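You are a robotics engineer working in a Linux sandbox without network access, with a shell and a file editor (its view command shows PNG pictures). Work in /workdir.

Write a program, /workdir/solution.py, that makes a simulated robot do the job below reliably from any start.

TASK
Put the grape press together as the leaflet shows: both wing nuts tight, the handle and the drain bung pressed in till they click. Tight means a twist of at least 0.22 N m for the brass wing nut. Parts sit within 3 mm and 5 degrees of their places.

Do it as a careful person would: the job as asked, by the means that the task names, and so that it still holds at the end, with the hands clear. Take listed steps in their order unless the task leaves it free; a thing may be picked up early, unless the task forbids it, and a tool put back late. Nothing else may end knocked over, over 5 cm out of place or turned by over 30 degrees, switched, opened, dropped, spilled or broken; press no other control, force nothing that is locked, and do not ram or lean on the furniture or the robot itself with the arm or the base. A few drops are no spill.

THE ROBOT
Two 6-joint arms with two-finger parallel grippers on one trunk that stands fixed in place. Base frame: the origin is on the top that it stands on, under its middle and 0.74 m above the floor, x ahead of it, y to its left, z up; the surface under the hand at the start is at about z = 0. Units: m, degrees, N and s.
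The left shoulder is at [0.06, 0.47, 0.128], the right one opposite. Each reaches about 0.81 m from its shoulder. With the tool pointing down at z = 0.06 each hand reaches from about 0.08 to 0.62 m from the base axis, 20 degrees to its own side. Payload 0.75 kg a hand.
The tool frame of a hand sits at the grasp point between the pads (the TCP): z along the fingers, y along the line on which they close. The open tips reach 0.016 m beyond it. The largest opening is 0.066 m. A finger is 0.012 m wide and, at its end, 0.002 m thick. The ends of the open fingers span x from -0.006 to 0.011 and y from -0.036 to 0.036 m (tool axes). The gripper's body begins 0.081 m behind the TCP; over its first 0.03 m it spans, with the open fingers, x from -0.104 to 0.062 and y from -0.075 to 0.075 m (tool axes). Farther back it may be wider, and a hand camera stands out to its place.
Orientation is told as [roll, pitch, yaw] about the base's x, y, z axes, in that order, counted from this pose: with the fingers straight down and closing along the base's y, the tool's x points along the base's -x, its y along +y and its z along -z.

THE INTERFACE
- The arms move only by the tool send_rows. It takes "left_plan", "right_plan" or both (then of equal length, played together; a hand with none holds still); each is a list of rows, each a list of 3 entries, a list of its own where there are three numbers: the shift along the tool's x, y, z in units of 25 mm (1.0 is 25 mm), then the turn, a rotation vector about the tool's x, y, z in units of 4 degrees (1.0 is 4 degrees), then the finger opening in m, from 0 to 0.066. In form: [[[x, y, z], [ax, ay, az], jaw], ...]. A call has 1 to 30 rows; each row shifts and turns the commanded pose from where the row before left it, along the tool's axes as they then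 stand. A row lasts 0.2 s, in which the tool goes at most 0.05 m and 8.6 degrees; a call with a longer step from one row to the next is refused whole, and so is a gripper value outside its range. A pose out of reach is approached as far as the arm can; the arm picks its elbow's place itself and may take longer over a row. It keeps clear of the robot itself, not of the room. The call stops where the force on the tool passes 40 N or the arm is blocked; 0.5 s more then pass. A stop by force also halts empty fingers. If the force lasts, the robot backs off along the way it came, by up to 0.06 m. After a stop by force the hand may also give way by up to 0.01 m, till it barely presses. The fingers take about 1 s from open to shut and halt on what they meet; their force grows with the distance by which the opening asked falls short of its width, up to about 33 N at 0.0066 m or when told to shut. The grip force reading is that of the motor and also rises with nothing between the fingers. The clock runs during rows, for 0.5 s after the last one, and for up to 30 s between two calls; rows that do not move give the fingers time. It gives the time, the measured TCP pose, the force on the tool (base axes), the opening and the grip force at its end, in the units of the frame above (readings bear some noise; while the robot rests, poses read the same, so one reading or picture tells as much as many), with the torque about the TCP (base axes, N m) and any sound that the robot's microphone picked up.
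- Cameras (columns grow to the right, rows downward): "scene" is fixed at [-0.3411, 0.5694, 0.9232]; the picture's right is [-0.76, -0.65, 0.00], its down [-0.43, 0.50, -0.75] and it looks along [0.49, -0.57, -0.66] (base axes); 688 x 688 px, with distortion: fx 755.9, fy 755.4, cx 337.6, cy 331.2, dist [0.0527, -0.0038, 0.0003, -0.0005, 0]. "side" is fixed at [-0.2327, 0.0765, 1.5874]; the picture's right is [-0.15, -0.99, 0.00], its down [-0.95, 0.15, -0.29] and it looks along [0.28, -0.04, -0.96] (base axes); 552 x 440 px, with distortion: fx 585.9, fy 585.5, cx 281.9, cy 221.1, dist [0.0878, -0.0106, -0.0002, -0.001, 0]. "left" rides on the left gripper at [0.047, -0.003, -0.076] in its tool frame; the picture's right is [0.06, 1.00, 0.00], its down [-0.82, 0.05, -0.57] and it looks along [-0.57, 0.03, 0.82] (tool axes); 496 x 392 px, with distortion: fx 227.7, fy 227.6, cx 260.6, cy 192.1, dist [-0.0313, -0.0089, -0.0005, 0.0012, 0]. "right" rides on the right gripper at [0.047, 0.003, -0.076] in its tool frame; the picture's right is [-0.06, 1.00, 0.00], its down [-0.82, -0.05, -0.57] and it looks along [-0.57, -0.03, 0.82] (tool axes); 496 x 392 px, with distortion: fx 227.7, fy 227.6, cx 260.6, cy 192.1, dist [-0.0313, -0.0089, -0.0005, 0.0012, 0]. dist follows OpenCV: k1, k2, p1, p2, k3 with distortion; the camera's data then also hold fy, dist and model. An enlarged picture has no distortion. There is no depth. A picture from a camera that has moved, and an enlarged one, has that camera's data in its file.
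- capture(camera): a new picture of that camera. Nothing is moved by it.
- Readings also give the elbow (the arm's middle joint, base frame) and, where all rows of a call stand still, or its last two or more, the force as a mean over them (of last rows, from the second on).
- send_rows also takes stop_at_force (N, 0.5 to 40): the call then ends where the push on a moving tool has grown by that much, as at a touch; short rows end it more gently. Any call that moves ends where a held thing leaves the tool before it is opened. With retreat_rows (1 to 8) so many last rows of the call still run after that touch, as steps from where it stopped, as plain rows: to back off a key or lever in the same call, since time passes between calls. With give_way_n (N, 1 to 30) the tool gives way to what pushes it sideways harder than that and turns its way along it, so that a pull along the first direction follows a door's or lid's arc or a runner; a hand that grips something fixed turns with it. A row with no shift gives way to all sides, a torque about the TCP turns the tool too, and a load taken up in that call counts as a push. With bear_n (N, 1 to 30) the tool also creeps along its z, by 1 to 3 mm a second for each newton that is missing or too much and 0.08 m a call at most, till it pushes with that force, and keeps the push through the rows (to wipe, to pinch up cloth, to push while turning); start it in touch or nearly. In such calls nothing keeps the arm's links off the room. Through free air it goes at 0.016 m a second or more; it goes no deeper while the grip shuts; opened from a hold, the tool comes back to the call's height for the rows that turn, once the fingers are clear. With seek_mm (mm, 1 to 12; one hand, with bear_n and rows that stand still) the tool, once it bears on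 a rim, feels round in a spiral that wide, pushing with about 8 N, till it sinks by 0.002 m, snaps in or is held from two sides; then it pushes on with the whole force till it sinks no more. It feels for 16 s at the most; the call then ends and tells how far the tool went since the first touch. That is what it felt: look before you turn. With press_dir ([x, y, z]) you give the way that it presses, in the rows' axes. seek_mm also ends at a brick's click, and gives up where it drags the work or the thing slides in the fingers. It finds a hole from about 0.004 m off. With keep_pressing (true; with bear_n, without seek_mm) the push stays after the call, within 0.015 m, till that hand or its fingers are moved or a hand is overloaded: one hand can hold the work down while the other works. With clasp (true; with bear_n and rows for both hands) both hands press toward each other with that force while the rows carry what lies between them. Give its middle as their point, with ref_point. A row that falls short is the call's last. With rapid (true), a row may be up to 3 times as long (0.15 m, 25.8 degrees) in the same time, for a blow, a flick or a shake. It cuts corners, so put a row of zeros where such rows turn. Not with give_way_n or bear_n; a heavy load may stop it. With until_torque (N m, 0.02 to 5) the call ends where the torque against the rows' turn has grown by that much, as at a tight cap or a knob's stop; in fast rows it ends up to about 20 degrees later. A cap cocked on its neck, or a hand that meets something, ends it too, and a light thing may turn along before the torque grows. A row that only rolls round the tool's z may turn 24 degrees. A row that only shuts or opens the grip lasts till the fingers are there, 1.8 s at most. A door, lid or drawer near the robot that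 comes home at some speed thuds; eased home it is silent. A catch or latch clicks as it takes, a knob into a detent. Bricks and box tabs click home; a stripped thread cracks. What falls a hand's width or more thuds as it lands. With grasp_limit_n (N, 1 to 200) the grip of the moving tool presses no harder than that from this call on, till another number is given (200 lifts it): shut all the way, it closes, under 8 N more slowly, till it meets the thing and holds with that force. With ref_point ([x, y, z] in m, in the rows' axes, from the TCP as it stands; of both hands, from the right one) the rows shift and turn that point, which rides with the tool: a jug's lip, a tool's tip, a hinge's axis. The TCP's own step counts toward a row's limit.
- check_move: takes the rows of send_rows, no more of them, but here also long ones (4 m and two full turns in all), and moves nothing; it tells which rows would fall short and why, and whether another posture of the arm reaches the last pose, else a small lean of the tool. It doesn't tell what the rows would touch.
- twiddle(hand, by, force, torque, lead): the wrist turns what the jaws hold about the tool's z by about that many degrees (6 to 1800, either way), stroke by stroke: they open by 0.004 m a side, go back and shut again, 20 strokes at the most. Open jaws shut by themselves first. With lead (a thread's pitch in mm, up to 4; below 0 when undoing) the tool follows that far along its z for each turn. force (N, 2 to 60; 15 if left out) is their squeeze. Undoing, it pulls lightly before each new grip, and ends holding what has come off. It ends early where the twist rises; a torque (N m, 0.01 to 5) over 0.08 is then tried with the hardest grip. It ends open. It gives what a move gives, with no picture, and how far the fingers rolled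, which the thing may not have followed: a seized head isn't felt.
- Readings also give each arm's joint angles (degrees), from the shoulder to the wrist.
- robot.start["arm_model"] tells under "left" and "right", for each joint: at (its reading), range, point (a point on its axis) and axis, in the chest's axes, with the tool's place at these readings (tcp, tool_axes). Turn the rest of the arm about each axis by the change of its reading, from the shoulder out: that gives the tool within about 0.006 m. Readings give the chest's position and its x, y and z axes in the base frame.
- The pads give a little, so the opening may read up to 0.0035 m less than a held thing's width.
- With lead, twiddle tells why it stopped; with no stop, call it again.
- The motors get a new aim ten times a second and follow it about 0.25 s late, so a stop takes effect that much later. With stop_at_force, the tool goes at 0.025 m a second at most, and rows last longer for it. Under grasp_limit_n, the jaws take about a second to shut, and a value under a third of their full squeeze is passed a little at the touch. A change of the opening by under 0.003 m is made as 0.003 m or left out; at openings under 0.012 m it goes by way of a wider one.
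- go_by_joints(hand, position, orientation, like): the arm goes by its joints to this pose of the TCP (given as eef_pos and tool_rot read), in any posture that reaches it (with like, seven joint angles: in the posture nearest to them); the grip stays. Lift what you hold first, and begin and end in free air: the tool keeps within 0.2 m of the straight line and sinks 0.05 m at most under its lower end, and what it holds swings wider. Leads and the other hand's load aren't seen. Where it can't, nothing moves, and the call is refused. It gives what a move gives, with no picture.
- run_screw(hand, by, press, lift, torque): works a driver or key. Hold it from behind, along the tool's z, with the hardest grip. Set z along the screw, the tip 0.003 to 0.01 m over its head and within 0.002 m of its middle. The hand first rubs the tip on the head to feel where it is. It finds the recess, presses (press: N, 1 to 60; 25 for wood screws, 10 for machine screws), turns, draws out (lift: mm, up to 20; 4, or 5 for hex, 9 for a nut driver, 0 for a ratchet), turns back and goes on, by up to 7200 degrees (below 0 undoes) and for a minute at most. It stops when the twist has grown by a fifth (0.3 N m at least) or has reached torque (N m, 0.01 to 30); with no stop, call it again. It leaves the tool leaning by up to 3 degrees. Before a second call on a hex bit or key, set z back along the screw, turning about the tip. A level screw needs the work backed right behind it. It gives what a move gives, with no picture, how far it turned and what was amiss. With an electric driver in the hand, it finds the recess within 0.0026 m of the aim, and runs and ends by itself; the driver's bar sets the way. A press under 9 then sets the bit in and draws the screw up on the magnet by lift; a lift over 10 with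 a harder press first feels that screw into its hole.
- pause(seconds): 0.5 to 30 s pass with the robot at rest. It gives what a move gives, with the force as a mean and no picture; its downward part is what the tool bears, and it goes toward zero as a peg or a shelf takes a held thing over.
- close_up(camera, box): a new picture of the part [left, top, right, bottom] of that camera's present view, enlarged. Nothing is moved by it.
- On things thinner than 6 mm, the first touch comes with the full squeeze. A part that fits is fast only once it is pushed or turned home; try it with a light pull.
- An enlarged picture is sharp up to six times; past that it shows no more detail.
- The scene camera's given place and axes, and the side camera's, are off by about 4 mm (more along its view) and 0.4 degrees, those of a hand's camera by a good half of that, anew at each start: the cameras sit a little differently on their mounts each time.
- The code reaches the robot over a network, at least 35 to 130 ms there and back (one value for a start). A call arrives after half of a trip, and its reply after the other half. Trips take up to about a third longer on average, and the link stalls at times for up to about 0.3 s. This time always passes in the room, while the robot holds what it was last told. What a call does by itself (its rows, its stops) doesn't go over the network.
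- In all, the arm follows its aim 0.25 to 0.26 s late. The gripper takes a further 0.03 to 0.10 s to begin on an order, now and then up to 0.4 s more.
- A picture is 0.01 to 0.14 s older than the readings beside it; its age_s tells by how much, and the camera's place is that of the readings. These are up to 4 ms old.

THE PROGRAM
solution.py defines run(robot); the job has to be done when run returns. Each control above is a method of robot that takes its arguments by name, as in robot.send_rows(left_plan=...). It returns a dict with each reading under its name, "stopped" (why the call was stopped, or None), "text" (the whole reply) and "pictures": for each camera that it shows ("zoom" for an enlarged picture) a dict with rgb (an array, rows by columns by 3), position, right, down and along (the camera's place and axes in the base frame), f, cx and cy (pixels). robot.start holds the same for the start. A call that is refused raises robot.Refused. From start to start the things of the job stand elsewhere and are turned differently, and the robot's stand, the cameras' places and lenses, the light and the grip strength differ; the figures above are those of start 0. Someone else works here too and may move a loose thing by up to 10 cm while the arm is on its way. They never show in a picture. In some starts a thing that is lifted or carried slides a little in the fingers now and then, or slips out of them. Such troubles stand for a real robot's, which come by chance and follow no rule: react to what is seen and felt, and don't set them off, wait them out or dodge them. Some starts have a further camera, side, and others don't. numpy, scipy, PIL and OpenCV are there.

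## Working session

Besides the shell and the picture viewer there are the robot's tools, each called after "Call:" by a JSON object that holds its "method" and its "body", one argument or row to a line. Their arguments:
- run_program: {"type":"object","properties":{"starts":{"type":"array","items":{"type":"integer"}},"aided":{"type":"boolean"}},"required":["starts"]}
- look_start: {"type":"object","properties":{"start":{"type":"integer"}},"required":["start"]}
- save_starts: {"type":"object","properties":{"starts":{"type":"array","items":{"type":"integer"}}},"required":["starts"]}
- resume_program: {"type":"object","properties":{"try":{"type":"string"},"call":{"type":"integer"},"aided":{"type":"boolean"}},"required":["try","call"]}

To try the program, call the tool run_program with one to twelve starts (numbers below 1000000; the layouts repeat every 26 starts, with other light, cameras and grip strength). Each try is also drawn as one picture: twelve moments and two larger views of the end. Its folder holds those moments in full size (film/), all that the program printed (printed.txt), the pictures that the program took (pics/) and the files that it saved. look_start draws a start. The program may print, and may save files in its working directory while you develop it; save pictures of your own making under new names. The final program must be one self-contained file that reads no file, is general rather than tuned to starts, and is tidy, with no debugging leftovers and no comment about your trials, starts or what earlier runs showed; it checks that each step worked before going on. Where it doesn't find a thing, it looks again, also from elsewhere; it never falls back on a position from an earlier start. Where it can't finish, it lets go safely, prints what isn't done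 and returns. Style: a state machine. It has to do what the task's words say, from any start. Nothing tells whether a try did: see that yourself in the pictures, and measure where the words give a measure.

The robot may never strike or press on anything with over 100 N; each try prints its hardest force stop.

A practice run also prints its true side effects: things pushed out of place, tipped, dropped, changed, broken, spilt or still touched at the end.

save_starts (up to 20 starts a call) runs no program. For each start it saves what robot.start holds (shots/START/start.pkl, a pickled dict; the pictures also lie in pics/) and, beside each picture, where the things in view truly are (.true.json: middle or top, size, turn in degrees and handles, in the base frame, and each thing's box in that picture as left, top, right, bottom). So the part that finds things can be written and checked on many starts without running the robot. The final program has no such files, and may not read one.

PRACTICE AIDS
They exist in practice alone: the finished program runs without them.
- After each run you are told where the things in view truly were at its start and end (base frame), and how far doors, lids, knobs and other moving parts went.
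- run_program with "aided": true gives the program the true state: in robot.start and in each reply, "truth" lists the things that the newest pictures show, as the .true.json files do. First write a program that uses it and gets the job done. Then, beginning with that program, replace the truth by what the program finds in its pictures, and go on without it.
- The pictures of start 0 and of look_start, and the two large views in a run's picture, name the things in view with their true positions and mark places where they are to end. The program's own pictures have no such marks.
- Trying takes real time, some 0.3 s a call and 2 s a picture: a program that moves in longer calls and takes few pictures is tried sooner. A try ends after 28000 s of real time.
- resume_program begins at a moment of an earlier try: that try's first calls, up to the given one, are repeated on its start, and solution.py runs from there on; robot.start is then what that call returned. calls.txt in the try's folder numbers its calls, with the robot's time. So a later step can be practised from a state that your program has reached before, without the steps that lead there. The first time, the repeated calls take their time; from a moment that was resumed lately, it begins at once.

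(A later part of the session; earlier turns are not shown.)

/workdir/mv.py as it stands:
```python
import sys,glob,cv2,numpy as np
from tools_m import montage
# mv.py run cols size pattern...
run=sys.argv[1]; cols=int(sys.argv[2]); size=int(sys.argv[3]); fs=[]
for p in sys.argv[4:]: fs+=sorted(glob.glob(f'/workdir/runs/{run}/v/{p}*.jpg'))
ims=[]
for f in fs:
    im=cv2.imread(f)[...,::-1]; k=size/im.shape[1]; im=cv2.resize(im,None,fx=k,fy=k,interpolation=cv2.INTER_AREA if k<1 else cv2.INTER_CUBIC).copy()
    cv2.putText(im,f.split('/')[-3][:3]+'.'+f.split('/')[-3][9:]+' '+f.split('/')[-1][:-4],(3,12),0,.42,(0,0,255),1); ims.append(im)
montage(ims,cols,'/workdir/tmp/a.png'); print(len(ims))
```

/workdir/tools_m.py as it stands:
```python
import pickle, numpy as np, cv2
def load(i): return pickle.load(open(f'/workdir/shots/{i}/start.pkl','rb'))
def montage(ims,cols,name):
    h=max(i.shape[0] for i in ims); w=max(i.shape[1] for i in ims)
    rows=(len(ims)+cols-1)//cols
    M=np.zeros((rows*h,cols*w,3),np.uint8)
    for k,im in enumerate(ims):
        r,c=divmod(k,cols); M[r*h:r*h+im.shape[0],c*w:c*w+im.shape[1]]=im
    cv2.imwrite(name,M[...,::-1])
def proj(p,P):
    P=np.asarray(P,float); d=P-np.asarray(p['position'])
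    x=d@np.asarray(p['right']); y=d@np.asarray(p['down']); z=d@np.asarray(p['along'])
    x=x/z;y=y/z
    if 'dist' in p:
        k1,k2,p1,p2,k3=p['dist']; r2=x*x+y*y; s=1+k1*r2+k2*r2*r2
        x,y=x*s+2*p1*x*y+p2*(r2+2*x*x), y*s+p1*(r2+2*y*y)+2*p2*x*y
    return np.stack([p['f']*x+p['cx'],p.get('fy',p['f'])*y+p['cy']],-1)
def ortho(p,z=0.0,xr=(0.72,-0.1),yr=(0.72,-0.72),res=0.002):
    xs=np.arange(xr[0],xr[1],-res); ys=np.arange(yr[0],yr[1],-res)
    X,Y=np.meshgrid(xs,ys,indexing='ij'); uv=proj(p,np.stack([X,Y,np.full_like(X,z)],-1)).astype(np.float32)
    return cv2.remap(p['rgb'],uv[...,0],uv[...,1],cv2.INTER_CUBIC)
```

Call:
{"method": "run_program", "body": {
  "starts": [52,53,56,57,58,61,64,68]
}}

```text
start 52: the program ran to its end; ended at 1866 s after 887 calls; force stops 0; side effects: none; picture: runs/044_start52/film.png
truly, at the start (base frame, m): oak stave middle [0.083, 0.144, 0.066], turned -80.0 degrees; oak stave middle [0.134, 0.153, 0.066], turned -80.0 degrees; oak stave middle [0.091, 0.098, 0.066], turned -80.0 degrees; oak stave middle [0.143, 0.108, 0.066], turned -80.0 degrees; oak stave middle [0.1, 0.053, 0.066], turned -80.0 degrees; oak stave middle [0.151, 0.062, 0.066], turned -80.0 degrees; oak stave middle [0.187, -0.304, 0.066], turned -84.0 degrees; oak stave middle [0.239, -0.298, 0.066], turned -84.0 degrees; oak stave middle [0.192, -0.349, 0.066], turned -84.0 degrees; oak stave middle [0.244, -0.344, 0.066], turned -84.0 degrees; oak stave middle [0.197, -0.395, 0.066], turned -84.0 degrees; oak stave middle [0.249, -0.39, 0.066], turned -84.0 degrees; black eared hoop middle [0.425, 0.051, 0.008], turned -83.0 degrees; tinned top hoop middle [0.426, -0.221, 0.01], turned 79.0 degrees; press follower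 middle [0.439, -0.531, 0.042], turned -156.0 degrees; red press beam middle [0.377, 0.071, 0.044], turned 98.0 degrees
truly, at the end (base frame, m): oak stave middle [0.239, -0.115, 0.07], turned 15.0 degrees; oak stave middle [0.31, -0.044, 0.07], turned -104.0 degrees; oak stave middle [0.239, -0.085, 0.07], turned -15.0 degrees; oak stave middle [0.28, -0.156, 0.07], turned 75.0 degrees; oak stave middle [0.336, -0.059, 0.07], turned -135.0 degrees; oak stave middle [0.35, -0.115, 0.07], turned 165.0 degrees; oak stave middle [0.254, -0.141, 0.07], turned -135.0 degrees; oak stave middle [0.28, -0.044, 0.07], turned -75.0 degrees; oak stave middle [0.31, -0.156, 0.07], turned -75.0 degrees; oak stave middle [0.254, -0.059, 0.07], turned -45.0 degrees; oak stave middle [0.336, -0.141, 0.07], turned -45.0 degrees; oak stave middle [0.351, -0.085, 0.07], turned 15.0 degrees; black eared hoop middle [0.425, 0.051, 0.008], turned -83.0 degrees; tinned top hoop middle [0.294, -0.1, 0.121], turned 35.0 degrees; press follower middle [0.294, -0.1, 0.072], turned -157.0 degrees; red press beam middle [0.295, -0.101, 0.163], turned 90.0 degrees
Setback in take: no free path for the eared hoop
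Setback in take: no free path for the eared hoop
Setback in take: no free path for the eared hoop
Setback in take: no free path for the eared hoop
Setback in take: no free path for the eared hoop
Setback in take: no free path for the eared hoop
Setback in take: no free path for the eared hoop
Setback in take: no free path for the eared hoop
Setback in take: no free path for the eared hoop
Setback in take: no free path for the eared hoop
Setback in take: no free path for the eared hoop
Setback in take: no free path for the eared hoop
Setback in take: no free path for the eared hoop
SKIP eared hoop
Setback in press: no free path
Setback in press: no free path
Setback in press: no free path
Setback in press: no free path
Setback in press: no free path
Setback in press: no free path
Setback in press: no free path
Setback in press: no free path
Setback in press: no free path
Setback in press: no free path
Setback in press: no free path
Setback in press: no free path
Setback in press: no free path
SKIP bung
END 20 t 1866

start 53: the program ran to its end; ended at 1861 s after 1035 calls; force stops 0; side effects: none; picture: runs/044_start53/film.png
truly, at the start (base frame, m): oak stave middle [0.187, 0.308, 0.066], turned -84.0 degrees; oak stave middle [0.239, 0.313, 0.066], turned -84.0 degrees; oak stave middle [0.192, 0.262, 0.066], turned -84.0 degrees; oak stave middle [0.244, 0.267, 0.066], turned -84.0 degrees; oak stave middle [0.197, 0.216, 0.066], turned -84.0 degrees; oak stave middle [0.249, 0.222, 0.066], turned -84.0 degrees; oak stave middle [0.218, -0.187, 0.066], turned -98.0 degrees; oak stave middle [0.269, -0.193, 0.066], turned -98.0 degrees; oak stave middle [0.212, -0.232, 0.066], turned -98.0 degrees; oak stave middle [0.263, -0.239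, 0.066], turned -98.0 degrees; oak stave middle [0.206, -0.278, 0.066], turned -98.0 degrees; oak stave middle [0.257, -0.285, 0.066], turned -98.0 degrees; black eared hoop middle [0.394, 0.188, 0.008], turned -83.0 degrees; tinned top hoop middle [0.418, -0.279, 0.01], turned -63.0 degrees; press follower middle [0.235, -0.547, 0.042], turned 29.0 degrees; red press beam middle [0.513, 0.456, 0.044], turned -101.0 degrees
truly, at the end (base frame, m): oak stave middle [0.239, -0.015, 0.07], turned -165.0 degrees; oak stave middle [0.31, 0.056, 0.07], turned -105.0 degrees; oak stave middle [0.254, 0.041, 0.07], turned -45.0 degrees; oak stave middle [0.336, 0.041, 0.07], turned -135.0 degrees; oak stave middle [0.254, -0.041, 0.07], turned -135.0 degrees; oak stave middle [0.28, 0.056, 0.07], turned -75.0 degrees; oak stave middle [0.28, -0.056, 0.07], turned -105.0 degrees; oak stave middle [0.31, -0.056, 0.07], turned 105.0 degrees; oak stave middle [0.336, -0.041, 0.07], turned -45.0 degrees; oak stave middle [0.239, 0.015, 0.07], turned -15.0 degrees; oak stave middle [0.35, 0.015, 0.07], turned -165.0 degrees; oak stave middle [0.351, -0.015, 0.07], turned -15.0 degrees; black eared hoop middle [0.295, 0.001, 0.07], turned -90.0 degrees; tinned top hoop middle [0.295, 0.0, 0.121], turned 164.0 degrees; press follower middle [0.294, 0.002, 0.072], turned 28.0 degrees; red press beam middle [0.295, 0.001, 0.163], turned -90.0 degrees
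Setback in take: stopped in row 6 (left hand): the held thing left the
Setback in insert: stopped in row 4 (left hand): the held thing left t
Setback in press: the eared hoop is not where it was
Setback in press: the eared hoop is not where it was
Setback in press: the eared hoop is not where it was
Setback in press: the eared hoop is not where it was
Setback in press: the eared hoop is not where it was
Setback in press: the eared hoop is not where it was
Setback in press: the eared hoop is not where it was
Setback in press: the eared hoop is not where it was
Setback in press: the eared hoop is not where it was
Setback in press: the eared hoop is not where it was
Setback in press: the eared hoop is not where it was
Setback in press: the eared hoop is not where it was
SKIP eared hoop
Setback in take: the follower is not where it was
Setback in press: no free path
Setback in press: no free path
Setback in press: no free path
Setback in press: no free path
Setback in press: no free path
Setback in press: no free path
Setback in press: no free path
Setback in press: no free path
Setback in press: no free path
Setback in press: no free path
Setback in press: no free path
Setback in press: no free path
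Setback in press: no free path
SKIP bung
END 20 t 1861

start 56: the program ran to its end; ended at 2057 s after 994 calls; force stops 0; side effects: none; picture: runs/044_start56/film.png
truly, at the start (base frame, m): oak stave middle [0.191, 0.203, 0.066], turned -94.0 degrees; oak stave middle [0.243, 0.199, 0.066], turned -94.0 degrees; oak stave middle [0.187, 0.157, 0.066], turned -94.0 degrees; oak stave middle [0.239, 0.153, 0.066], turned -94.0 degrees; oak stave middle [0.184, 0.111, 0.066], turned -94.0 degrees; oak stave middle [0.236, 0.107, 0.066], turned -94.0 degrees; oak stave middle [0.206, -0.203, 0.066], turned -92.0 degrees; oak stave middle [0.258, -0.205, 0.066], turned -92.0 degrees; oak stave middle [0.205, -0.249, 0.066], turned -92.0 degrees; oak stave middle [0.257, -0.251, 0.066], turned -92.0 degrees; oak stave middle [0.203, -0.295, 0.066], turned -92.0 degrees; oak stave middle [0.255, -0.297, 0.066], turned -92.0 degrees; black eared hoop middle [0.411, 0.115, 0.008], turned -82.0 degrees; tinned top hoop middle [0.398, -0.189, 0.01], turned -97.0 degrees; press follower middle [0.315, -0.401, 0.042], turned -87.0 degrees; red press beam middle [0.39, 0.488, 0.044], turned -154.0 degrees
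truly, at the end (base frame, m): oak stave middle [0.254, 0.041, 0.07], turned -45.0 degrees; oak stave middle [0.239, -0.015, 0.07], turned -165.0 degrees; oak stave middle [0.254, -0.041, 0.07], turned -135.0 degrees; oak stave middle [0.336, 0.041, 0.07], turned -135.0 degrees; oak stave middle [0.28, 0.056, 0.07], turned -75.0 degrees; oak stave middle [0.31, 0.056, 0.07], turned -105.0 degrees; oak stave middle [0.28, -0.056, 0.07], turned -105.0 degrees; oak stave middle [0.336, -0.041, 0.07], turned -45.0 degrees; oak stave middle [0.238, 0.015, 0.07], turned -16.0 degrees; oak stave middle [0.351, -0.015, 0.07], turned -15.0 degrees; oak stave middle [0.351, 0.015, 0.07], turned -165.0 degrees; oak stave middle [0.31, -0.056, 0.07], turned 105.0 degrees; black eared hoop middle [0.294, 0.0, 0.078], turned -90.0 degrees; tinned top hoop middle [0.295, -0.001, 0.121], turned 127.0 degrees; press follower middle [0.294, 0.002, 0.072], turned -87.0 degrees; red press beam middle [0.295, 0.0, 0.163], turned 90.0 degrees
Setback in press: no way to press the eared hoop
Setback in press: no way to press the eared hoop
Setback in press: no way to press the eared hoop
Setback in choose: no way to fit the eared hoop
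Setback in choose: no way to fit the eared hoop
Setback in choose: no way to fit the eared hoop
Setback in choose: no way to fit the eared hoop
Setback in choose: no way to fit the eared hoop
Setback in choose: no way to fit the eared hoop
Setback in choose: no way to fit the eared hoop
Setback in choose: no way to fit the eared hoop
Setback in choose: no way to fit the eared hoop
Setback in choose: no way to fit the eared hoop
SKIP eared hoop
Setback in take: the top hoop is not where it was
Setback in screw: the wing nut is not where it was
Setback in screw: the wing nut is not where it was
Setback in screw: the wing nut is not where it was
Setback in search: the wing nut is not to be found
Setback in search: the wing nut is not to be found
Setback in search: the wing nut is not to be found
SKIP left wing nut
Setback in take: the handle lies another way
Setback in take: the handle lies another way
Setback in take: out of reach
Setback in take: out of reach
Setback in take: out of reach
Setback in take: out of reach
Setback in take: out of reach
Setback in take: out of reach
Setback in take: out of reach
Setback in take: out of reach
Setback in take: out of reach
Setback in take: out of reach
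Setback in take: out of reach
Setback in take: out of reach
Setback in take: out of reach
SKIP bung
END 20 t 2057

start 57: the program ran to its end; ended at 1638 s after 885 calls; force stops 0; side effects: none; picture: runs/044_start57/film.png
truly, at the start (base frame, m): oak stave middle [0.153, 0.087, 0.066], turned -77.0 degrees; oak stave middle [0.203, 0.098, 0.066], turned -77.0 degrees; oak stave middle [0.163, 0.042, 0.066], turned -77.0 degrees; oak stave middle [0.213, 0.053, 0.066], turned -77.0 degrees; oak stave middle [0.173, -0.003, 0.066], turned -77.0 degrees; oak stave middle [0.223, 0.008, 0.066], turned -77.0 degrees; oak stave middle [0.113, -0.206, 0.066], turned -76.0 degrees; oak stave middle [0.163, -0.194, 0.066], turned -76.0 degrees; oak stave middle [0.124, -0.251, 0.066], turned -76.0 degrees; oak stave middle [0.174, -0.238, 0.066], turned -76.0 degrees; oak stave middle [0.134, -0.295, 0.066], turned -76.0 degrees; oak stave middle [0.185, -0.283, 0.066], turned -76.0 degrees; black eared hoop middle [0.416, 0.011, 0.008], turned -96.0 degrees; tinned top hoop middle [0.367, -0.323, 0.01], turned -56.0 degrees; press follower middle [0.461, -0.523, 0.042], turned 69.0 degrees; red press beam middle [0.336, 0.325, 0.056], turned -22.0 degrees
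truly, at the end (base frame, m): oak stave middle [0.28, -0.156, 0.07], turned 75.0 degrees; oak stave middle [0.31, -0.044, 0.07], turned -105.0 degrees; oak stave middle [0.351, -0.115, 0.07], turned -15.0 degrees; oak stave middle [0.28, -0.044, 0.07], turned -75.0 degrees; oak stave middle [0.254, -0.059, 0.07], turned -45.0 degrees; oak stave middle [0.351, -0.085, 0.07], turned 15.0 degrees; oak stave middle [0.254, -0.141, 0.07], turned -135.0 degrees; oak stave middle [0.336, -0.141, 0.07], turned -45.0 degrees; oak stave middle [0.239, -0.115, 0.07], turned -165.0 degrees; oak stave middle [0.239, -0.085, 0.07], turned -15.0 degrees; oak stave middle [0.336, -0.059, 0.07], turned -135.0 degrees; oak stave middle [0.31, -0.156, 0.07], turned -75.0 degrees; black eared hoop middle [0.295, -0.099, 0.07], turned -90.0 degrees; tinned top hoop middle [0.296, -0.099, 0.121], turned -68.0 degrees; press follower middle [0.295, -0.1, 0.072], turned 68.0 degrees; red press beam middle [0.295, -0.099, 0.163], turned 90.0 degrees
Setback in screw: the wing nut is not where it was
Setback in screw: the wing nut is not where it was
Setback in screw: the wing nut is not where it was
Setback in search: the wing nut is not to be found
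Setback in search: the wing nut is not to be found
Setback in search: the wing nut is not to be found
SKIP left wing nut
END 20 t 1638

start 58: the program ran to its end; ended at 1725 s after 910 calls; force stops 0; side effects: none; picture: runs/044_start58/film.png
truly, at the start (base frame, m): oak stave middle [0.113, 0.135, 0.066], turned -99.0 degrees; oak stave middle [0.164, 0.127, 0.066], turned -99.0 degrees; oak stave middle [0.106, 0.089, 0.066], turned -99.0 degrees; oak stave middle [0.157, 0.081, 0.066], turned -99.0 degrees; oak stave middle [0.099, 0.044, 0.066], turned -99.0 degrees; oak stave middle [0.151, 0.036, 0.066], turned -99.0 degrees; oak stave middle [0.088, -0.236, 0.066], turned -83.0 degrees; oak stave middle [0.14, -0.229, 0.066], turned -83.0 degrees; oak stave middle [0.094, -0.281, 0.066], turned -83.0 degrees; oak stave middle [0.146, -0.275, 0.066], turned -83.0 degrees; oak stave middle [0.1, -0.327, 0.066], turned -83.0 degrees; oak stave middle [0.152, -0.32, 0.066], turned -83.0 degrees; black eared hoop middle [0.395, 0.02, 0.008], turned -66.0 degrees; tinned top hoop middle [0.411, -0.361, 0.01], turned -90.0 degrees; press follower middle [0.114, -0.675, 0.042], turned 160.0 degrees; red press beam middle [0.2, 0.241, 0.056], turned -1.0 degrees
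truly, at the end (base frame, m): oak stave middle [0.24, -0.165, 0.07], turned -165.0 degrees; oak stave middle [0.31, -0.094, 0.07], turned -105.0 degrees; oak stave middle [0.351, -0.165, 0.07], turned 165.0 degrees; oak stave middle [0.28, -0.206, 0.07], turned 75.0 degrees; oak stave middle [0.336, -0.191, 0.07], turned -45.0 degrees; oak stave middle [0.255, -0.11, 0.07], turned -45.0 degrees; oak stave middle [0.254, -0.191, 0.07], turned -135.0 degrees; oak stave middle [0.28, -0.095, 0.07], turned -75.0 degrees; oak stave middle [0.351, -0.135, 0.07], turned -165.0 degrees; oak stave middle [0.24, -0.135, 0.07], turned -15.0 degrees; oak stave middle [0.31, -0.206, 0.07], turned -75.0 degrees; oak stave middle [0.336, -0.109, 0.07], turned -135.0 degrees; black eared hoop middle [0.295, -0.15, 0.07], turned -90.0 degrees; tinned top hoop middle [0.298, -0.152, 0.121], turned -104.0 degrees; press follower middle [0.295, -0.149, 0.072], turned 115.0 degrees; red press beam middle [0.294, -0.151, 0.163], turned -90.0 degrees
Setback in insert: out of reach
Setback in set_aside: no place for the bung
Setback in insert: out of reach
Setback in set_aside: no place for the bung
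Setback in set_aside: no place for the bung
Setback in set_aside: no place for the bung
Setback in set_aside: no place for the bung
Setback in set_aside: no place for the bung
Setback in set_aside: no place for the bung
Setback in set_aside: no place for the bung
Setback in set_aside: no place for the bung
Setback in set_aside: no place for the bung
Setback in set_aside: no place for the bung
Setback in set_aside: no place for the bung
Setback in set_aside: no place for the bung
Setback in set_aside: no place for the bung
Setback in set_aside: no place for the bung
Setback in set_aside: no place for the bung
SKIP bung
END 20 t 1725

start 61: the program ran to its end; ended at 1952 s after 1059 calls; force stops 0; side effects: none; picture: runs/044_start61/film.png
truly, at the start (base frame, m): oak stave middle [0.211, 0.38, 0.066], turned -128.0 degrees; oak stave middle [0.252, 0.348, 0.066], turned -128.0 degrees; oak stave middle [0.183, 0.344, 0.066], turned -128.0 degrees; oak stave middle [0.224, 0.312, 0.066], turned -128.0 degrees; oak stave middle [0.154, 0.308, 0.066], turned -128.0 degrees; oak stave middle [0.195, 0.276, 0.066], turned -128.0 degrees; oak stave middle [0.231, -0.091, 0.066], turned -85.0 degrees; oak stave middle [0.283, -0.087, 0.066], turned -85.0 degrees; oak stave middle [0.235, -0.137, 0.066], turned -85.0 degrees; oak stave middle [0.287, -0.133, 0.066], turned -85.0 degrees; oak stave middle [0.239, -0.183, 0.066], turned -85.0 degrees; oak stave middle [0.291, -0.179, 0.066], turned -85.0 degrees; black eared hoop middle [0.398, 0.295, 0.008], turned 84.0 degrees; tinned top hoop middle [0.432, -0.198, 0.01], turned 178.0 degrees; press follower middle [0.483, -0.352, 0.042], turned -107.0 degrees; red press beam middle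 [0.396, 0.468, 0.044], turned -89.0 degrees
truly, at the end (base frame, m): oak stave middle [0.336, 0.141, 0.07], turned -135.0 degrees; oak stave middle [0.31, 0.044, 0.07], turned 105.0 degrees; oak stave middle [0.351, 0.115, 0.07], turned -166.0 degrees; oak stave middle [0.336, 0.059, 0.07], turned 135.0 degrees; oak stave middle [0.254, 0.059, 0.07], turned -135.0 degrees; oak stave middle [0.281, 0.156, 0.07], turned -75.0 degrees; oak stave middle [0.28, 0.044, 0.07], turned -105.0 degrees; oak stave middle [0.254, 0.141, 0.07], turned -45.0 degrees; oak stave middle [0.31, 0.156, 0.07], turned 76.0 degrees; oak stave middle [0.24, 0.115, 0.07], turned -15.0 degrees; oak stave middle [0.351, 0.084, 0.07], turned -15.0 degrees; oak stave middle [0.239, 0.085, 0.07], turned 15.0 degrees; black eared hoop middle [0.295, 0.1, 0.078], turned -90.0 degrees; tinned top hoop middle [0.295, 0.1, 0.121], turned -46.0 degrees; press follower middle [0.297, 0.1, 0.072], turned -31.0 degrees; red press beam middle [0.296, 0.1, 0.163], turned -90.0 degrees
Setback in insert: the eared hoop has slipped
Setback in insert: the eared hoop has slipped
Setback in insert: the eared hoop has slipped
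Setback in insert: the eared hoop has slipped
Setback in check: the eared hoop is not where it was
Setback in press: the eared hoop is not where it was
Setback in press: the eared hoop is not where it was
Setback in search: the eared hoop is not to be found
Setback in search: the eared hoop is not to be found
SKIP eared hoop
Setback in take: the fingers missed the wing nut
Setback in take: stopped in row 8 (left hand): the held thing left the
Setback in press: out of reach
Setback in press: no free path
Setback in press: no free path
Setback in press: no free path
Setback in press: no free path
Setback in press: no free path
Setback in press: no free path
Setback in press: no free path
Setback in press: no free path
Setback in press: no free path
Setback in press: no free path
Setback in press: no free path
Setback in press: no free path
SKIP bung
END 20 t 1952

start 64: the program ran to its end; ended at 2597 s after 1418 calls; force stops 0; side effects: none; picture: runs/044_start64/film.png
truly, at the start (base frame, m): oak stave middle [0.184, 0.194, 0.066], turned -102.0 degrees; oak stave middle [0.235, 0.183, 0.066], turned -102.0 degrees; oak stave middle [0.174, 0.149, 0.066], turned -102.0 degrees; oak stave middle [0.225, 0.138, 0.066], turned -102.0 degrees; oak stave middle [0.165, 0.104, 0.066], turned -102.0 degrees; oak stave middle [0.216, 0.093, 0.066], turned -102.0 degrees; oak stave middle [0.172, -0.209, 0.066], turned -85.0 degrees; oak stave middle [0.224, -0.204, 0.066], turned -85.0 degrees; oak stave middle [0.176, -0.255, 0.066], turned -85.0 degrees; oak stave middle [0.228, -0.25, 0.066], turned -85.0 degrees; oak stave middle [0.18, -0.301, 0.066], turned -85.0 degrees; oak stave middle [0.232, -0.296, 0.066], turned -85.0 degrees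; black eared hoop middle [0.406, 0.079, 0.008], turned -91.0 degrees; tinned top hoop middle [0.403, -0.221, 0.01], turned -91.0 degrees; press follower middle [0.488, -0.379, 0.042], turned -109.0 degrees; red press beam middle [0.352, 0.099, 0.044], turned -84.0 degrees
truly, at the end (base frame, m): oak stave middle [0.184, 0.194, 0.066], turned -102.0 degrees; oak stave middle [0.239, -0.085, 0.07], turned 165.0 degrees; oak stave middle [0.254, -0.142, 0.07], turned -135.0 degrees; oak stave middle [0.239, -0.115, 0.07], turned -165.0 degrees; oak stave middle [0.28, -0.044, 0.07], turned -75.0 degrees; oak stave middle [0.337, -0.059, 0.07], turned -135.0 degrees; oak stave middle [0.254, -0.059, 0.07], turned -44.0 degrees; oak stave middle [0.28, -0.156, 0.07], turned -105.0 degrees; oak stave middle [0.336, -0.141, 0.07], turned -45.0 degrees; oak stave middle [0.351, -0.115, 0.07], turned -15.0 degrees; oak stave middle [0.31, -0.157, 0.07], turned -76.0 degrees; oak stave middle [0.351, -0.085, 0.07], turned 15.0 degrees; black eared hoop middle [0.405, 0.103, 0.028], turned -43.0 degrees; tinned top hoop middle [0.296, -0.101, 0.121], turned 1.0 degrees; press follower middle [0.294, -0.098, 0.072], turned -105.0 degrees; red press beam middle [0.381, 0.071, 0.017], turned -43.0 degrees
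no place for the beam
Setback in set_aside: no place for the beam
Setback in set_aside: no place for the beam
Setback in set_aside: no place for the beam
Setback in set_aside: no place for the beam
Setback in set_aside: no place for the beam
Setback in set_aside: no place for the beam
Setback in set_aside: no place for the beam
Setback in set_aside: no place for the beam
Setback in set_aside: no place for the beam
Setback in set_aside: no place for the beam
SKIP stave 1
Setback in stop: out of reach
Setback in take: no free path for the eared hoop
Setback in take: no free path for the eared hoop
Setback in take: no free path for the eared hoop
Setback in take: no free path for the eared hoop
Setback in take: no free path for the eared hoop
Setback in take: no free path for the eared hoop
Setback in take: no free path for the eared hoop
Setback in put_down: stopped in row 7 (left hand): the held thing left
Setback in put_down: stopped in row 22 (left hand): the held thing lef
Setback in take: the eared hoop is not where it was
Setback in search: the eared hoop is not to be found
SKIP eared hoop
Setback in take: the top hoop is not where it was
Setback in take: the beam is not where it was
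Setback in search: the beam is not to be found
Setback in search: the beam is not to be found
Setback in search: the beam is not to be found
SKIP beam
Setback in take: out of reach
Setback in take: out of reach
Setback in take: out of reach
Setback in take: out of reach
Setback in take: out of reach
Setback in take: out of reach
Setback in take: out of reach
Setback in take: out of reach
Setback in take: out of reach
Setback in take: out of reach
Setback in take: out of reach
Setback in take: out of reach
Setback in take: out of reach
SKIP left wing nut
Setback in check: the handle is not where it was
Setback in press: the handle is not where it was
Setback in press: the handle is not where it was
Setback in search: the handle is not to be found
Setback in search: the handle is not to be found
Setback in search: the handle is not to be found
SKIP handle
Setback in press: no free path
Setback in press: no free path
Setback in press: no free path
Setback in press: no free path
Setback in press: no free path
Setback in press: no free path
Setback in press: no free path
Setback in press: no free path
Setback in press: no free path
Setback in press: no free path
Setback in press: no free path
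Setback in press: no free path
Setback in press: no free path
SKIP bung
END 20 t 2597

start 68: the program ran to its end; ended at 2406 s after 1189 calls; force stops 1, the hardest at 40 N; side effects: none; picture: runs/044_start68/film.png
truly, at the start (base frame, m): oak stave middle [0.179, 0.321, 0.066], turned -106.0 degrees; oak stave middle [0.229, 0.307, 0.066], turned -106.0 degrees; oak stave middle [0.166, 0.277, 0.066], turned -106.0 degrees; oak stave middle [0.216, 0.262, 0.066], turned -106.0 degrees; oak stave middle [0.153, 0.233, 0.066], turned -106.0 degrees; oak stave middle [0.203, 0.218, 0.066], turned -106.0 degrees; oak stave middle [0.246, -0.1, 0.066], turned -129.0 degrees; oak stave middle [0.286, -0.133, 0.066], turned -129.0 degrees; oak stave middle [0.217, -0.136, 0.066], turned -129.0 degrees; oak stave middle [0.257, -0.169, 0.066], turned -129.0 degrees; oak stave middle [0.188, -0.171, 0.066], turned -129.0 degrees; oak stave middle [0.228, -0.204, 0.066], turned -129.0 degrees; black eared hoop middle [0.402, 0.25, 0.008], turned 106.0 degrees; tinned top hoop middle [0.428, -0.059, 0.01], turned -94.0 degrees; press follower middle [0.429, -0.213, 0.042], turned -88.0 degrees; red press beam middle [0.475, 0.536, 0.044], turned -87.0 degrees
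truly, at the end (base frame, m): oak stave middle [0.31, 0.044, 0.07], turned -75.0 degrees; oak stave middle [0.351, 0.085, 0.07], turned -15.0 degrees; oak stave middle [0.31, 0.156, 0.07], turned -105.0 degrees; oak stave middle [0.336, 0.141, 0.07], turned -135.0 degrees; oak stave middle [0.351, 0.115, 0.07], turned 15.0 degrees; oak stave middle [0.254, 0.059, 0.07], turned -135.0 degrees; oak stave middle [0.28, 0.044, 0.07], turned -105.0 degrees; oak stave middle [0.336, 0.059, 0.07], turned 135.0 degrees; oak stave middle [0.28, 0.156, 0.07], turned -75.0 degrees; oak stave middle [0.239, 0.115, 0.07], turned -15.0 degrees; oak stave middle [0.254, 0.141, 0.07], turned -45.0 degrees; oak stave middle [0.239, 0.085, 0.07], turned 15.0 degrees; black eared hoop middle [0.295, 0.101, 0.07], turned 90.0 degrees; tinned top hoop middle [0.295, 0.1, 0.121], turned -15.0 degrees; press follower middle [0.295, 0.101, 0.072], turned -100.0 degrees; red press beam middle [0.295, 0.101, 0.163], turned -90.0 degrees
Setback in insert: no free path
Setback in insert: no free path
Setback in insert: no free path
Setback in take: stopped in row 7 (left hand): the held thing left the
Setback in take: the follower is not where it was
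Setback in insert: no free path
Setback in set_aside: no place for the bung
Setback in insert: out of reach
Setback in set_aside: no place for the bung
Setback in set_aside: no place for the bung
Setback in set_aside: no place for the bung
Setback in set_aside: no place for the bung
Setback in set_aside: no place for the bung
Setback in set_aside: no place for the bung
Setback in set_aside: no place for the bung
Setback in set_aside: no place for the bung
Setback in set_aside: no place for the bung
Setback in set_aside: no place for the bung
Setback in set_aside: no place for the bung
Setback in set_aside: no place for the bung
Setback in set_aside: no place for the bung
Setback in set_aside: no place for the bung
Setback in set_aside: no place for the bung
SKIP bung
Setback in stop: out of reach
END 20 t 2406
```

```bash
cd /workdir
for r in 52 53 57 58 61 68; do echo "--- $r"; ./lg 044_start$r 160 | grep -A22 -m1 "== bung" | grep -v "share\|??" | awk '/SETBACK/{n++} n<3'; done
```

```text
--- 52
823 1768 == bung right grip 3 0.51 [ 0.32 -0.38  0.01] [ 0.19 -0.11  0.01]
825 1776 refit bung [-0.6 0.1 -1.0|-0.1 0.2 -0.2] 0.82 302
826 1779 at [-0.5 -0.3 0.4|-0.1 -0.1 -0.0] q [28.42 33.03 96.4  -9.1  94.97 -9.64]
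827 1780 shut [-0.6 -0.3 0.5|-0.2 -0.1 -0.0] 16.40 32.80
831 1791 hold bung [-0.4 -0.4 0.1|0.2 -0.6 0.2] 0.65 242 w 16.40
833 1792 base [0.8 0.3 -0.9|-0.0 0.3 0.2] 0.67 190
834 1794 over [-0.2 0.1 13.0|0.0 -0.1 -0.0]
835 1796 gate [-0.3 0.1 -2.3|0.1 -0.0 0.2]
836 1796 hold bung [0.5 -0.1 -0.6|0.3 1.5 -0.0] 0.56 213 w 16.40
837 1798 more [-0.8 0.7 -2.9|0.2 -0.1 -0.1]
838 1804 sway [-1.1 1.3 -5.1|0.0 0.1 0.2]
839 1804 hold bung [-1.1 0.1 -0.1|-0.2 -1.5 0.2] 0.59 199 w 16.40
840 1806 down [-0.7 0.6 4.8|0.4 -0.4 0.1]
844 1810 refit bung [0.4 0.3 -0.3|0.0 0.3 1.0] 0.81 339
844 1810 seated [0.5 0.8 4.2|0.4 -0.0 -0.0] high 4.23 False
844 1810 press right 2 0.00 [ 70.09  13.01 105.41   0.14  61.17 -20.99]
844 1810 SETBACK press bung no free path ['move', 'go', 'route']
848 1816 snap recover right [ 0.16 -0.05  0.11] w 35.20
848 1816 press right 2 0.00 [ 70.09  13.01 105.41   0.14  61.17 -20.99]
848 1816 SETBACK press bung no free path ['move', 'go', 'route']
852 1822 snap recover right [ 0.15 -0.04  0.12] w 43.20
852 1822 press right 2 0.00 [ 70.09  13.01 105.41   0.14  61.17 -20.99]
--- 53
957 1706 == bung right grip 5 0.58 [ 0.45 -0.41  0.01] [0.19 0.   0.01]
960 1718 refit bung [0.3 -1.5 0.4|-0.2 -0.1 -2.1] 0.71 301
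962 1722 at [-0.2 0.1 0.8|0.0 -0.1 0.1] q [ 22.36   7.26 130.32 -44.5   30.6  -94.43]
963 1724 shut [0.2 0.7 1.4|-0.0 -0.4 0.0] 16.50 32.90
967 1736 hold bung [0.4 -0.3 0.8|0.0 -0.1 0.2] 0.82 222 w 16.50
969 1737 base [0.6 1.8 -0.8|-0.0 0.1 -0.2] 0.56 261
972 1742 over [0.0 -0.8 10.7|-0.3 -0.1 -0.1]
973 1744 gate [0.2 -0.2 -2.0|0.3 0.3 -0.3]
974 1744 hold bung [-0.1 -0.1 0.1|-0.0 -0.3 -0.2] 0.83 189 w 16.50
975 1746 more [0.6 0.9 -3.3|0.5 0.1 -0.3]
976 1752 sway [-0.8 -2.2 -8.5|-1.0 0.8 -0.3]
977 1752 hold bung [-2.9 0.1 1.0|-0.1 -2.2 0.1] 0.81 159 w 16.50
978 1754 down [1.1 1.4 3.3|0.5 -0.2 -0.2]
982 1758 refit bung [-1.9 -2.0 -0.2|-2.5 1.4 0.8] 0.81 319
982 1758 seated [-0.2 1.6 2.6|-2.0 1.2 -0.0] high 2.90 False
982 1758 press right 1 0.32 [ 77.74  32.92  73.88  -7.5   75.74 -86.54]
982 1758 SETBACK press bung no free path ['move', 'go', 'route']
986 1766 snap recover right [ 0.15 -0.07  0.09] w 35.60
986 1766 press right 1 0.32 [ 77.74  32.92  73.88  -7.5   75.74 -86.54]
986 1766 SETBACK press bung no free path ['move', 'go', 'route']
990 1774 snap recover right [ 0.13 -0.1   0.11] w 43.40
990 1774 press right 1 0.32 [ 77.74  32.92  73.88  -7.5   75.74 -86.54]
--- 57
844 1563 == bung right grip 3 0.49 [ 0.33 -0.55  0.01] [ 0.19 -0.1   0.01]
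846 1569 refit bung [-2.9 3.2 -0.4|-0.0 -0.1 -0.1] 0.81 304
848 1573 at [-0.6 0.3 -1.6|-0.0 0.3 -0.1] q [  6.54  25.83 110.48 -26.13  82.89 -25.64]
850 1575 shut [-0.4 0.2 0.5|-0.0 0.0 -0.2] 16.50 32.70
853 1585 hold bung [0.7 0.9 0.2|-0.7 -0.1 0.3] 0.74 271 w 16.50
855 1587 base [1.0 -0.3 -0.3|-0.1 -0.3 0.1] 0.56 578
857 1590 over [0.1 0.2 11.5|0.0 0.1 -0.2]
858 1592 gate [-0.5 0.3 -2.6|0.1 0.1 0.1]
859 1592 hold bung [0.2 -0.1 -0.3|0.0 0.6 -0.2] 0.78 235 w 16.50
860 1594 more [-0.8 0.4 -4.8|0.1 -0.0 0.2]
861 1596 down [0.4 0.7 3.9|0.4 -0.4 0.3]
865 1600 refit bung [-1.8 -0.4 0.6|-0.7 2.5 -1.0] 0.83 335
865 1600 seated [-0.5 -0.2 3.6|-0.3 2.1 0.0] high 3.95 False
865 1600 press right 1 0.30 [ 74.89  13.87 104.62  -6.85  62.59 -86.08]
868 1609 refit bung [0.6 -0.8 0.1|-0.4 0.7 -2.0] 0.70 349
874 1618 6 [-0.34  0.49 -0.09] [-1.  -1.4 11.2]
875 1619 9 [-1.51  0.37 -0.43] [-1.5 -2.6 14.2]
876 1620 12 [-2.59  0.45 -1.13] [-0.8 -2.  18. ]
877 1622 15 [-2.95  0.42 -1.43] [-2.3  3.4 25. ]
878 1623 18 [-2.94 -0.28 -3.93] [-2.6 -6.  23.2]
879 1624 !! send_rows None ['heard: snap'] [88.4, 104.7] 
879 1624 21 [-2.88 -0.55 -5.19] [-0.2  0.2 28.9]
882 1628 refit bung [-1.0 0.1 -5.6|0.7 -3.6 -1.1] 0.69 357
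--- 58
795 1548 == bung right grip 3 1.05 [ 0.25 -0.41  0.01] [ 0.19 -0.15  0.01]
798 1560 refit bung [-0.2 0.5 -1.7|0.3 -0.0 -0.5] 0.73 302
800 1564 at [-0.7 0.3 0.7|0.2 0.3 0.0] q [-33.18   5.21 147.41  41.34  63.89  25.7 ]
803 1568 shut [-0.3 -0.4 0.7|0.1 -0.2 0.3] 16.40 33.00
807 1579 hold bung [0.4 -0.0 0.9|0.2 -0.4 -0.1] 0.75 250 w 16.40
809 1581 base [0.5 -0.7 0.7|0.1 -0.0 -0.0] 0.43 125
812 1585 over [1.4 -0.7 13.8|0.0 -0.0 -0.2]
813 1587 gate [0.6 -0.1 -0.8|-0.1 -0.2 -0.1]
814 1587 hold bung [-0.2 -0.1 -0.7|0.1 0.2 -0.1] 0.72 249 w 16.40
815 1594 sway [-1.1 1.9 -2.5|0.0 0.2 0.4]
816 1594 hold bung [-1.1 -0.1 -1.8|0.0 1.1 0.0] 0.67 241 w 16.40
817 1601 sway [0.0 1.9 -1.0|0.3 -0.3 0.1]
818 1601 hold bung [0.3 0.0 -1.2|0.1 2.5 -0.0] 0.69 241 w 16.40
819 1608 sway [-0.8 1.6 -0.5|0.1 -0.1 0.3]
820 1608 hold bung [0.1 -0.0 -0.6|0.2 1.6 -0.1] 0.66 239 w 16.40
823 1612 hold bung [-0.1 0.0 0.2|0.0 0.0 -0.0] 0.70 241 w 16.40
825 1614 base [0.8 -0.5 0.7|0.1 0.0 -0.0] 0.39 138
828 1618 over [0.2 1.2 15.5|0.6 -0.2 0.0]
829 1620 gate [-0.4 -1.5 0.3|0.0 -0.2 0.0]
830 1620 hold bung [0.1 -0.0 -0.2|0.1 0.2 0.1] 0.63 239 w 16.40
831 1627 sway [-0.2 -0.9 -1.6|-0.3 0.1 0.1]
832 1627 hold bung [0.6 0.1 -4.1|-0.2 10.9 0.4] 0.70 205 w 16.40
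834 1635 sway [-0.8 -0.3 -0.6|-0.2 -0.1 0.1]
--- 61
986 1836 == bung right grip 5 0.80 [0.12 0.01 0.01] [0.19 0.1  0.01]
988 1845 refit bung [2.8 1.6 -0.5|0.1 0.1 -0.2] 0.67 299
990 1849 at [-1.7 0.2 -0.4|0.1 0.2 0.3] q [ 69.45  25.23 101.53  36.23  46.96  90.61]
994 1855 shut [-0.9 0.3 0.2|0.2 0.2 0.1] 16.40 33.50
998 1866 hold bung [-0.5 0.2 0.7|-0.1 -0.6 -0.1] 0.73 230 w 16.40
1000 1868 base [1.7 0.6 -0.7|0.0 -0.1 -0.2] 0.61 118
1002 1871 over [-0.4 0.2 13.2|0.2 -0.1 0.0]
1003 1873 gate [-0.8 0.5 -0.8|0.3 0.1 -0.1]
1004 1873 hold bung [-0.1 0.2 -0.1|0.0 0.6 0.3] 0.74 211 w 16.40
1005 1875 more [-1.0 0.6 -3.0|0.5 0.1 0.1]
1006 1882 sway [-1.4 -2.3 -8.0|-0.8 0.4 -0.2]
1007 1882 hold bung [-2.2 -0.1 0.8|-0.1 -0.8 -0.1] 0.73 149 w 16.40
1008 1883 down [-1.0 0.9 2.8|0.5 0.2 0.2]
1012 1887 refit bung [1.0 -1.2 0.0|0.1 -0.4 -1.4] 0.82 265
1012 1887 seated [1.7 0.6 1.9|0.6 -0.2 -0.0] high 2.04 False
1012 1887 press left 9 0.00 [-70.95  14.18 104.19   0.45  62.14  20.16]
1015 1901 SETBACK press bung out of reach ['move', 'go', 'travel']
1018 1902 snap recover right [ 0.17 -0.46  0.5 ] w 66.10
1018 1902 press left 9 0.00 [-70.95  14.18 104.19   0.45  62.14  20.16]
1019 1906 SETBACK press bung no free path ['move', 'go', 'route']
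1023 1911 snap recover left [0.3  0.44 0.39] w 66.10
1023 1911 press left 9 0.00 [-70.95  14.18 104.19   0.45  62.14  20.16]
--- 68
1082 1967 == bung right grip 5 1.87 [ 0.09 -0.24  0.01] [0.19 0.1  0.01]
1086 1981 refit bung [-2.9 1.7 -0.1|-0.0 -0.0 -0.5] 0.64 294
1088 1985 at [-1.7 0.6 -0.1|0.2 0.1 -0.6] q [117.93  -7.03 149.39 -39.09  47.83 -54.57]
1092 1990 shut [-1.1 -0.4 -0.5|-0.1 -0.2 0.2] 16.50 33.00
1095 2000 hold bung [-0.5 0.5 0.3|-0.0 0.1 -0.2] 0.75 228 w 16.50
1097 2002 base [1.5 1.2 -0.1|-0.0 -0.2 -0.2] 0.63 75
1100 2006 over [-0.4 1.1 14.3|0.4 -0.5 0.2]
1101 2008 gate [2.2 -0.7 1.3|0.8 -0.5 -0.4]
1102 2008 hold bung [0.0 0.1 -0.3|-0.0 0.1 -0.1] 0.74 239 w 16.50
1103 2014 sway [1.4 -0.9 -1.0|0.2 0.5 -0.8]
1104 2014 hold bung [-0.4 0.0 -4.3|0.0 7.8 -0.1] 0.71 246 w 16.50
1105 2021 sway [1.1 -1.5 -3.4|-0.5 -0.6 -0.4]
1106 2021 hold bung [-4.4 0.3 -1.9|-0.1 3.8 0.5] 0.48 245 w 16.50
1106 2021 hold bung [-3.9 0.2 -7.4|-0.2 20.2 0.3] 0.53 257 w 16.50
1107 2023 !! send_rows stopped in row 5 (right hand): F 40 N ; cmd=meas [] [87.8, 111.4] 
1108 2024 sway [-1.8 4.2 21.9|1.5 -2.3 1.0]
1109 2024 hold bung [-0.5 -0.3 -2.1|-0.2 5.1 -0.8] 0.59 244 w 16.50
1110 2026 SETBACK insert bung no free path ['route']
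1113 2028 snap held right [0.2  0.09 0.07] w 16.50
1116 2034 hold bung [1.4 0.0 -6.5|-0.0 9.5 0.4] 0.76 263 w 16.50
```

```bash
cd /workdir && ./py mv.py 044_start58 3 420 0807 0809 0814 0832 && cp tmp/a.png tmp/b.png && ./py mv.py 044_start68 3 420 1097 1102 1106_hold 1113 && ./py - <<'E'
import cv2,numpy as np
a,b=cv2.imread('/workdir/tmp/b.png'),cv2.imread('/workdir/tmp/a.png')
k=lambda x: np.vstack([x[i:i+335] for i in range(0,x.shape[0],420)])
cv2.imwrite('/workdir/tmp/a.png',np.vstack([k(a),k(b)]))
E
```

```text
4
5
```

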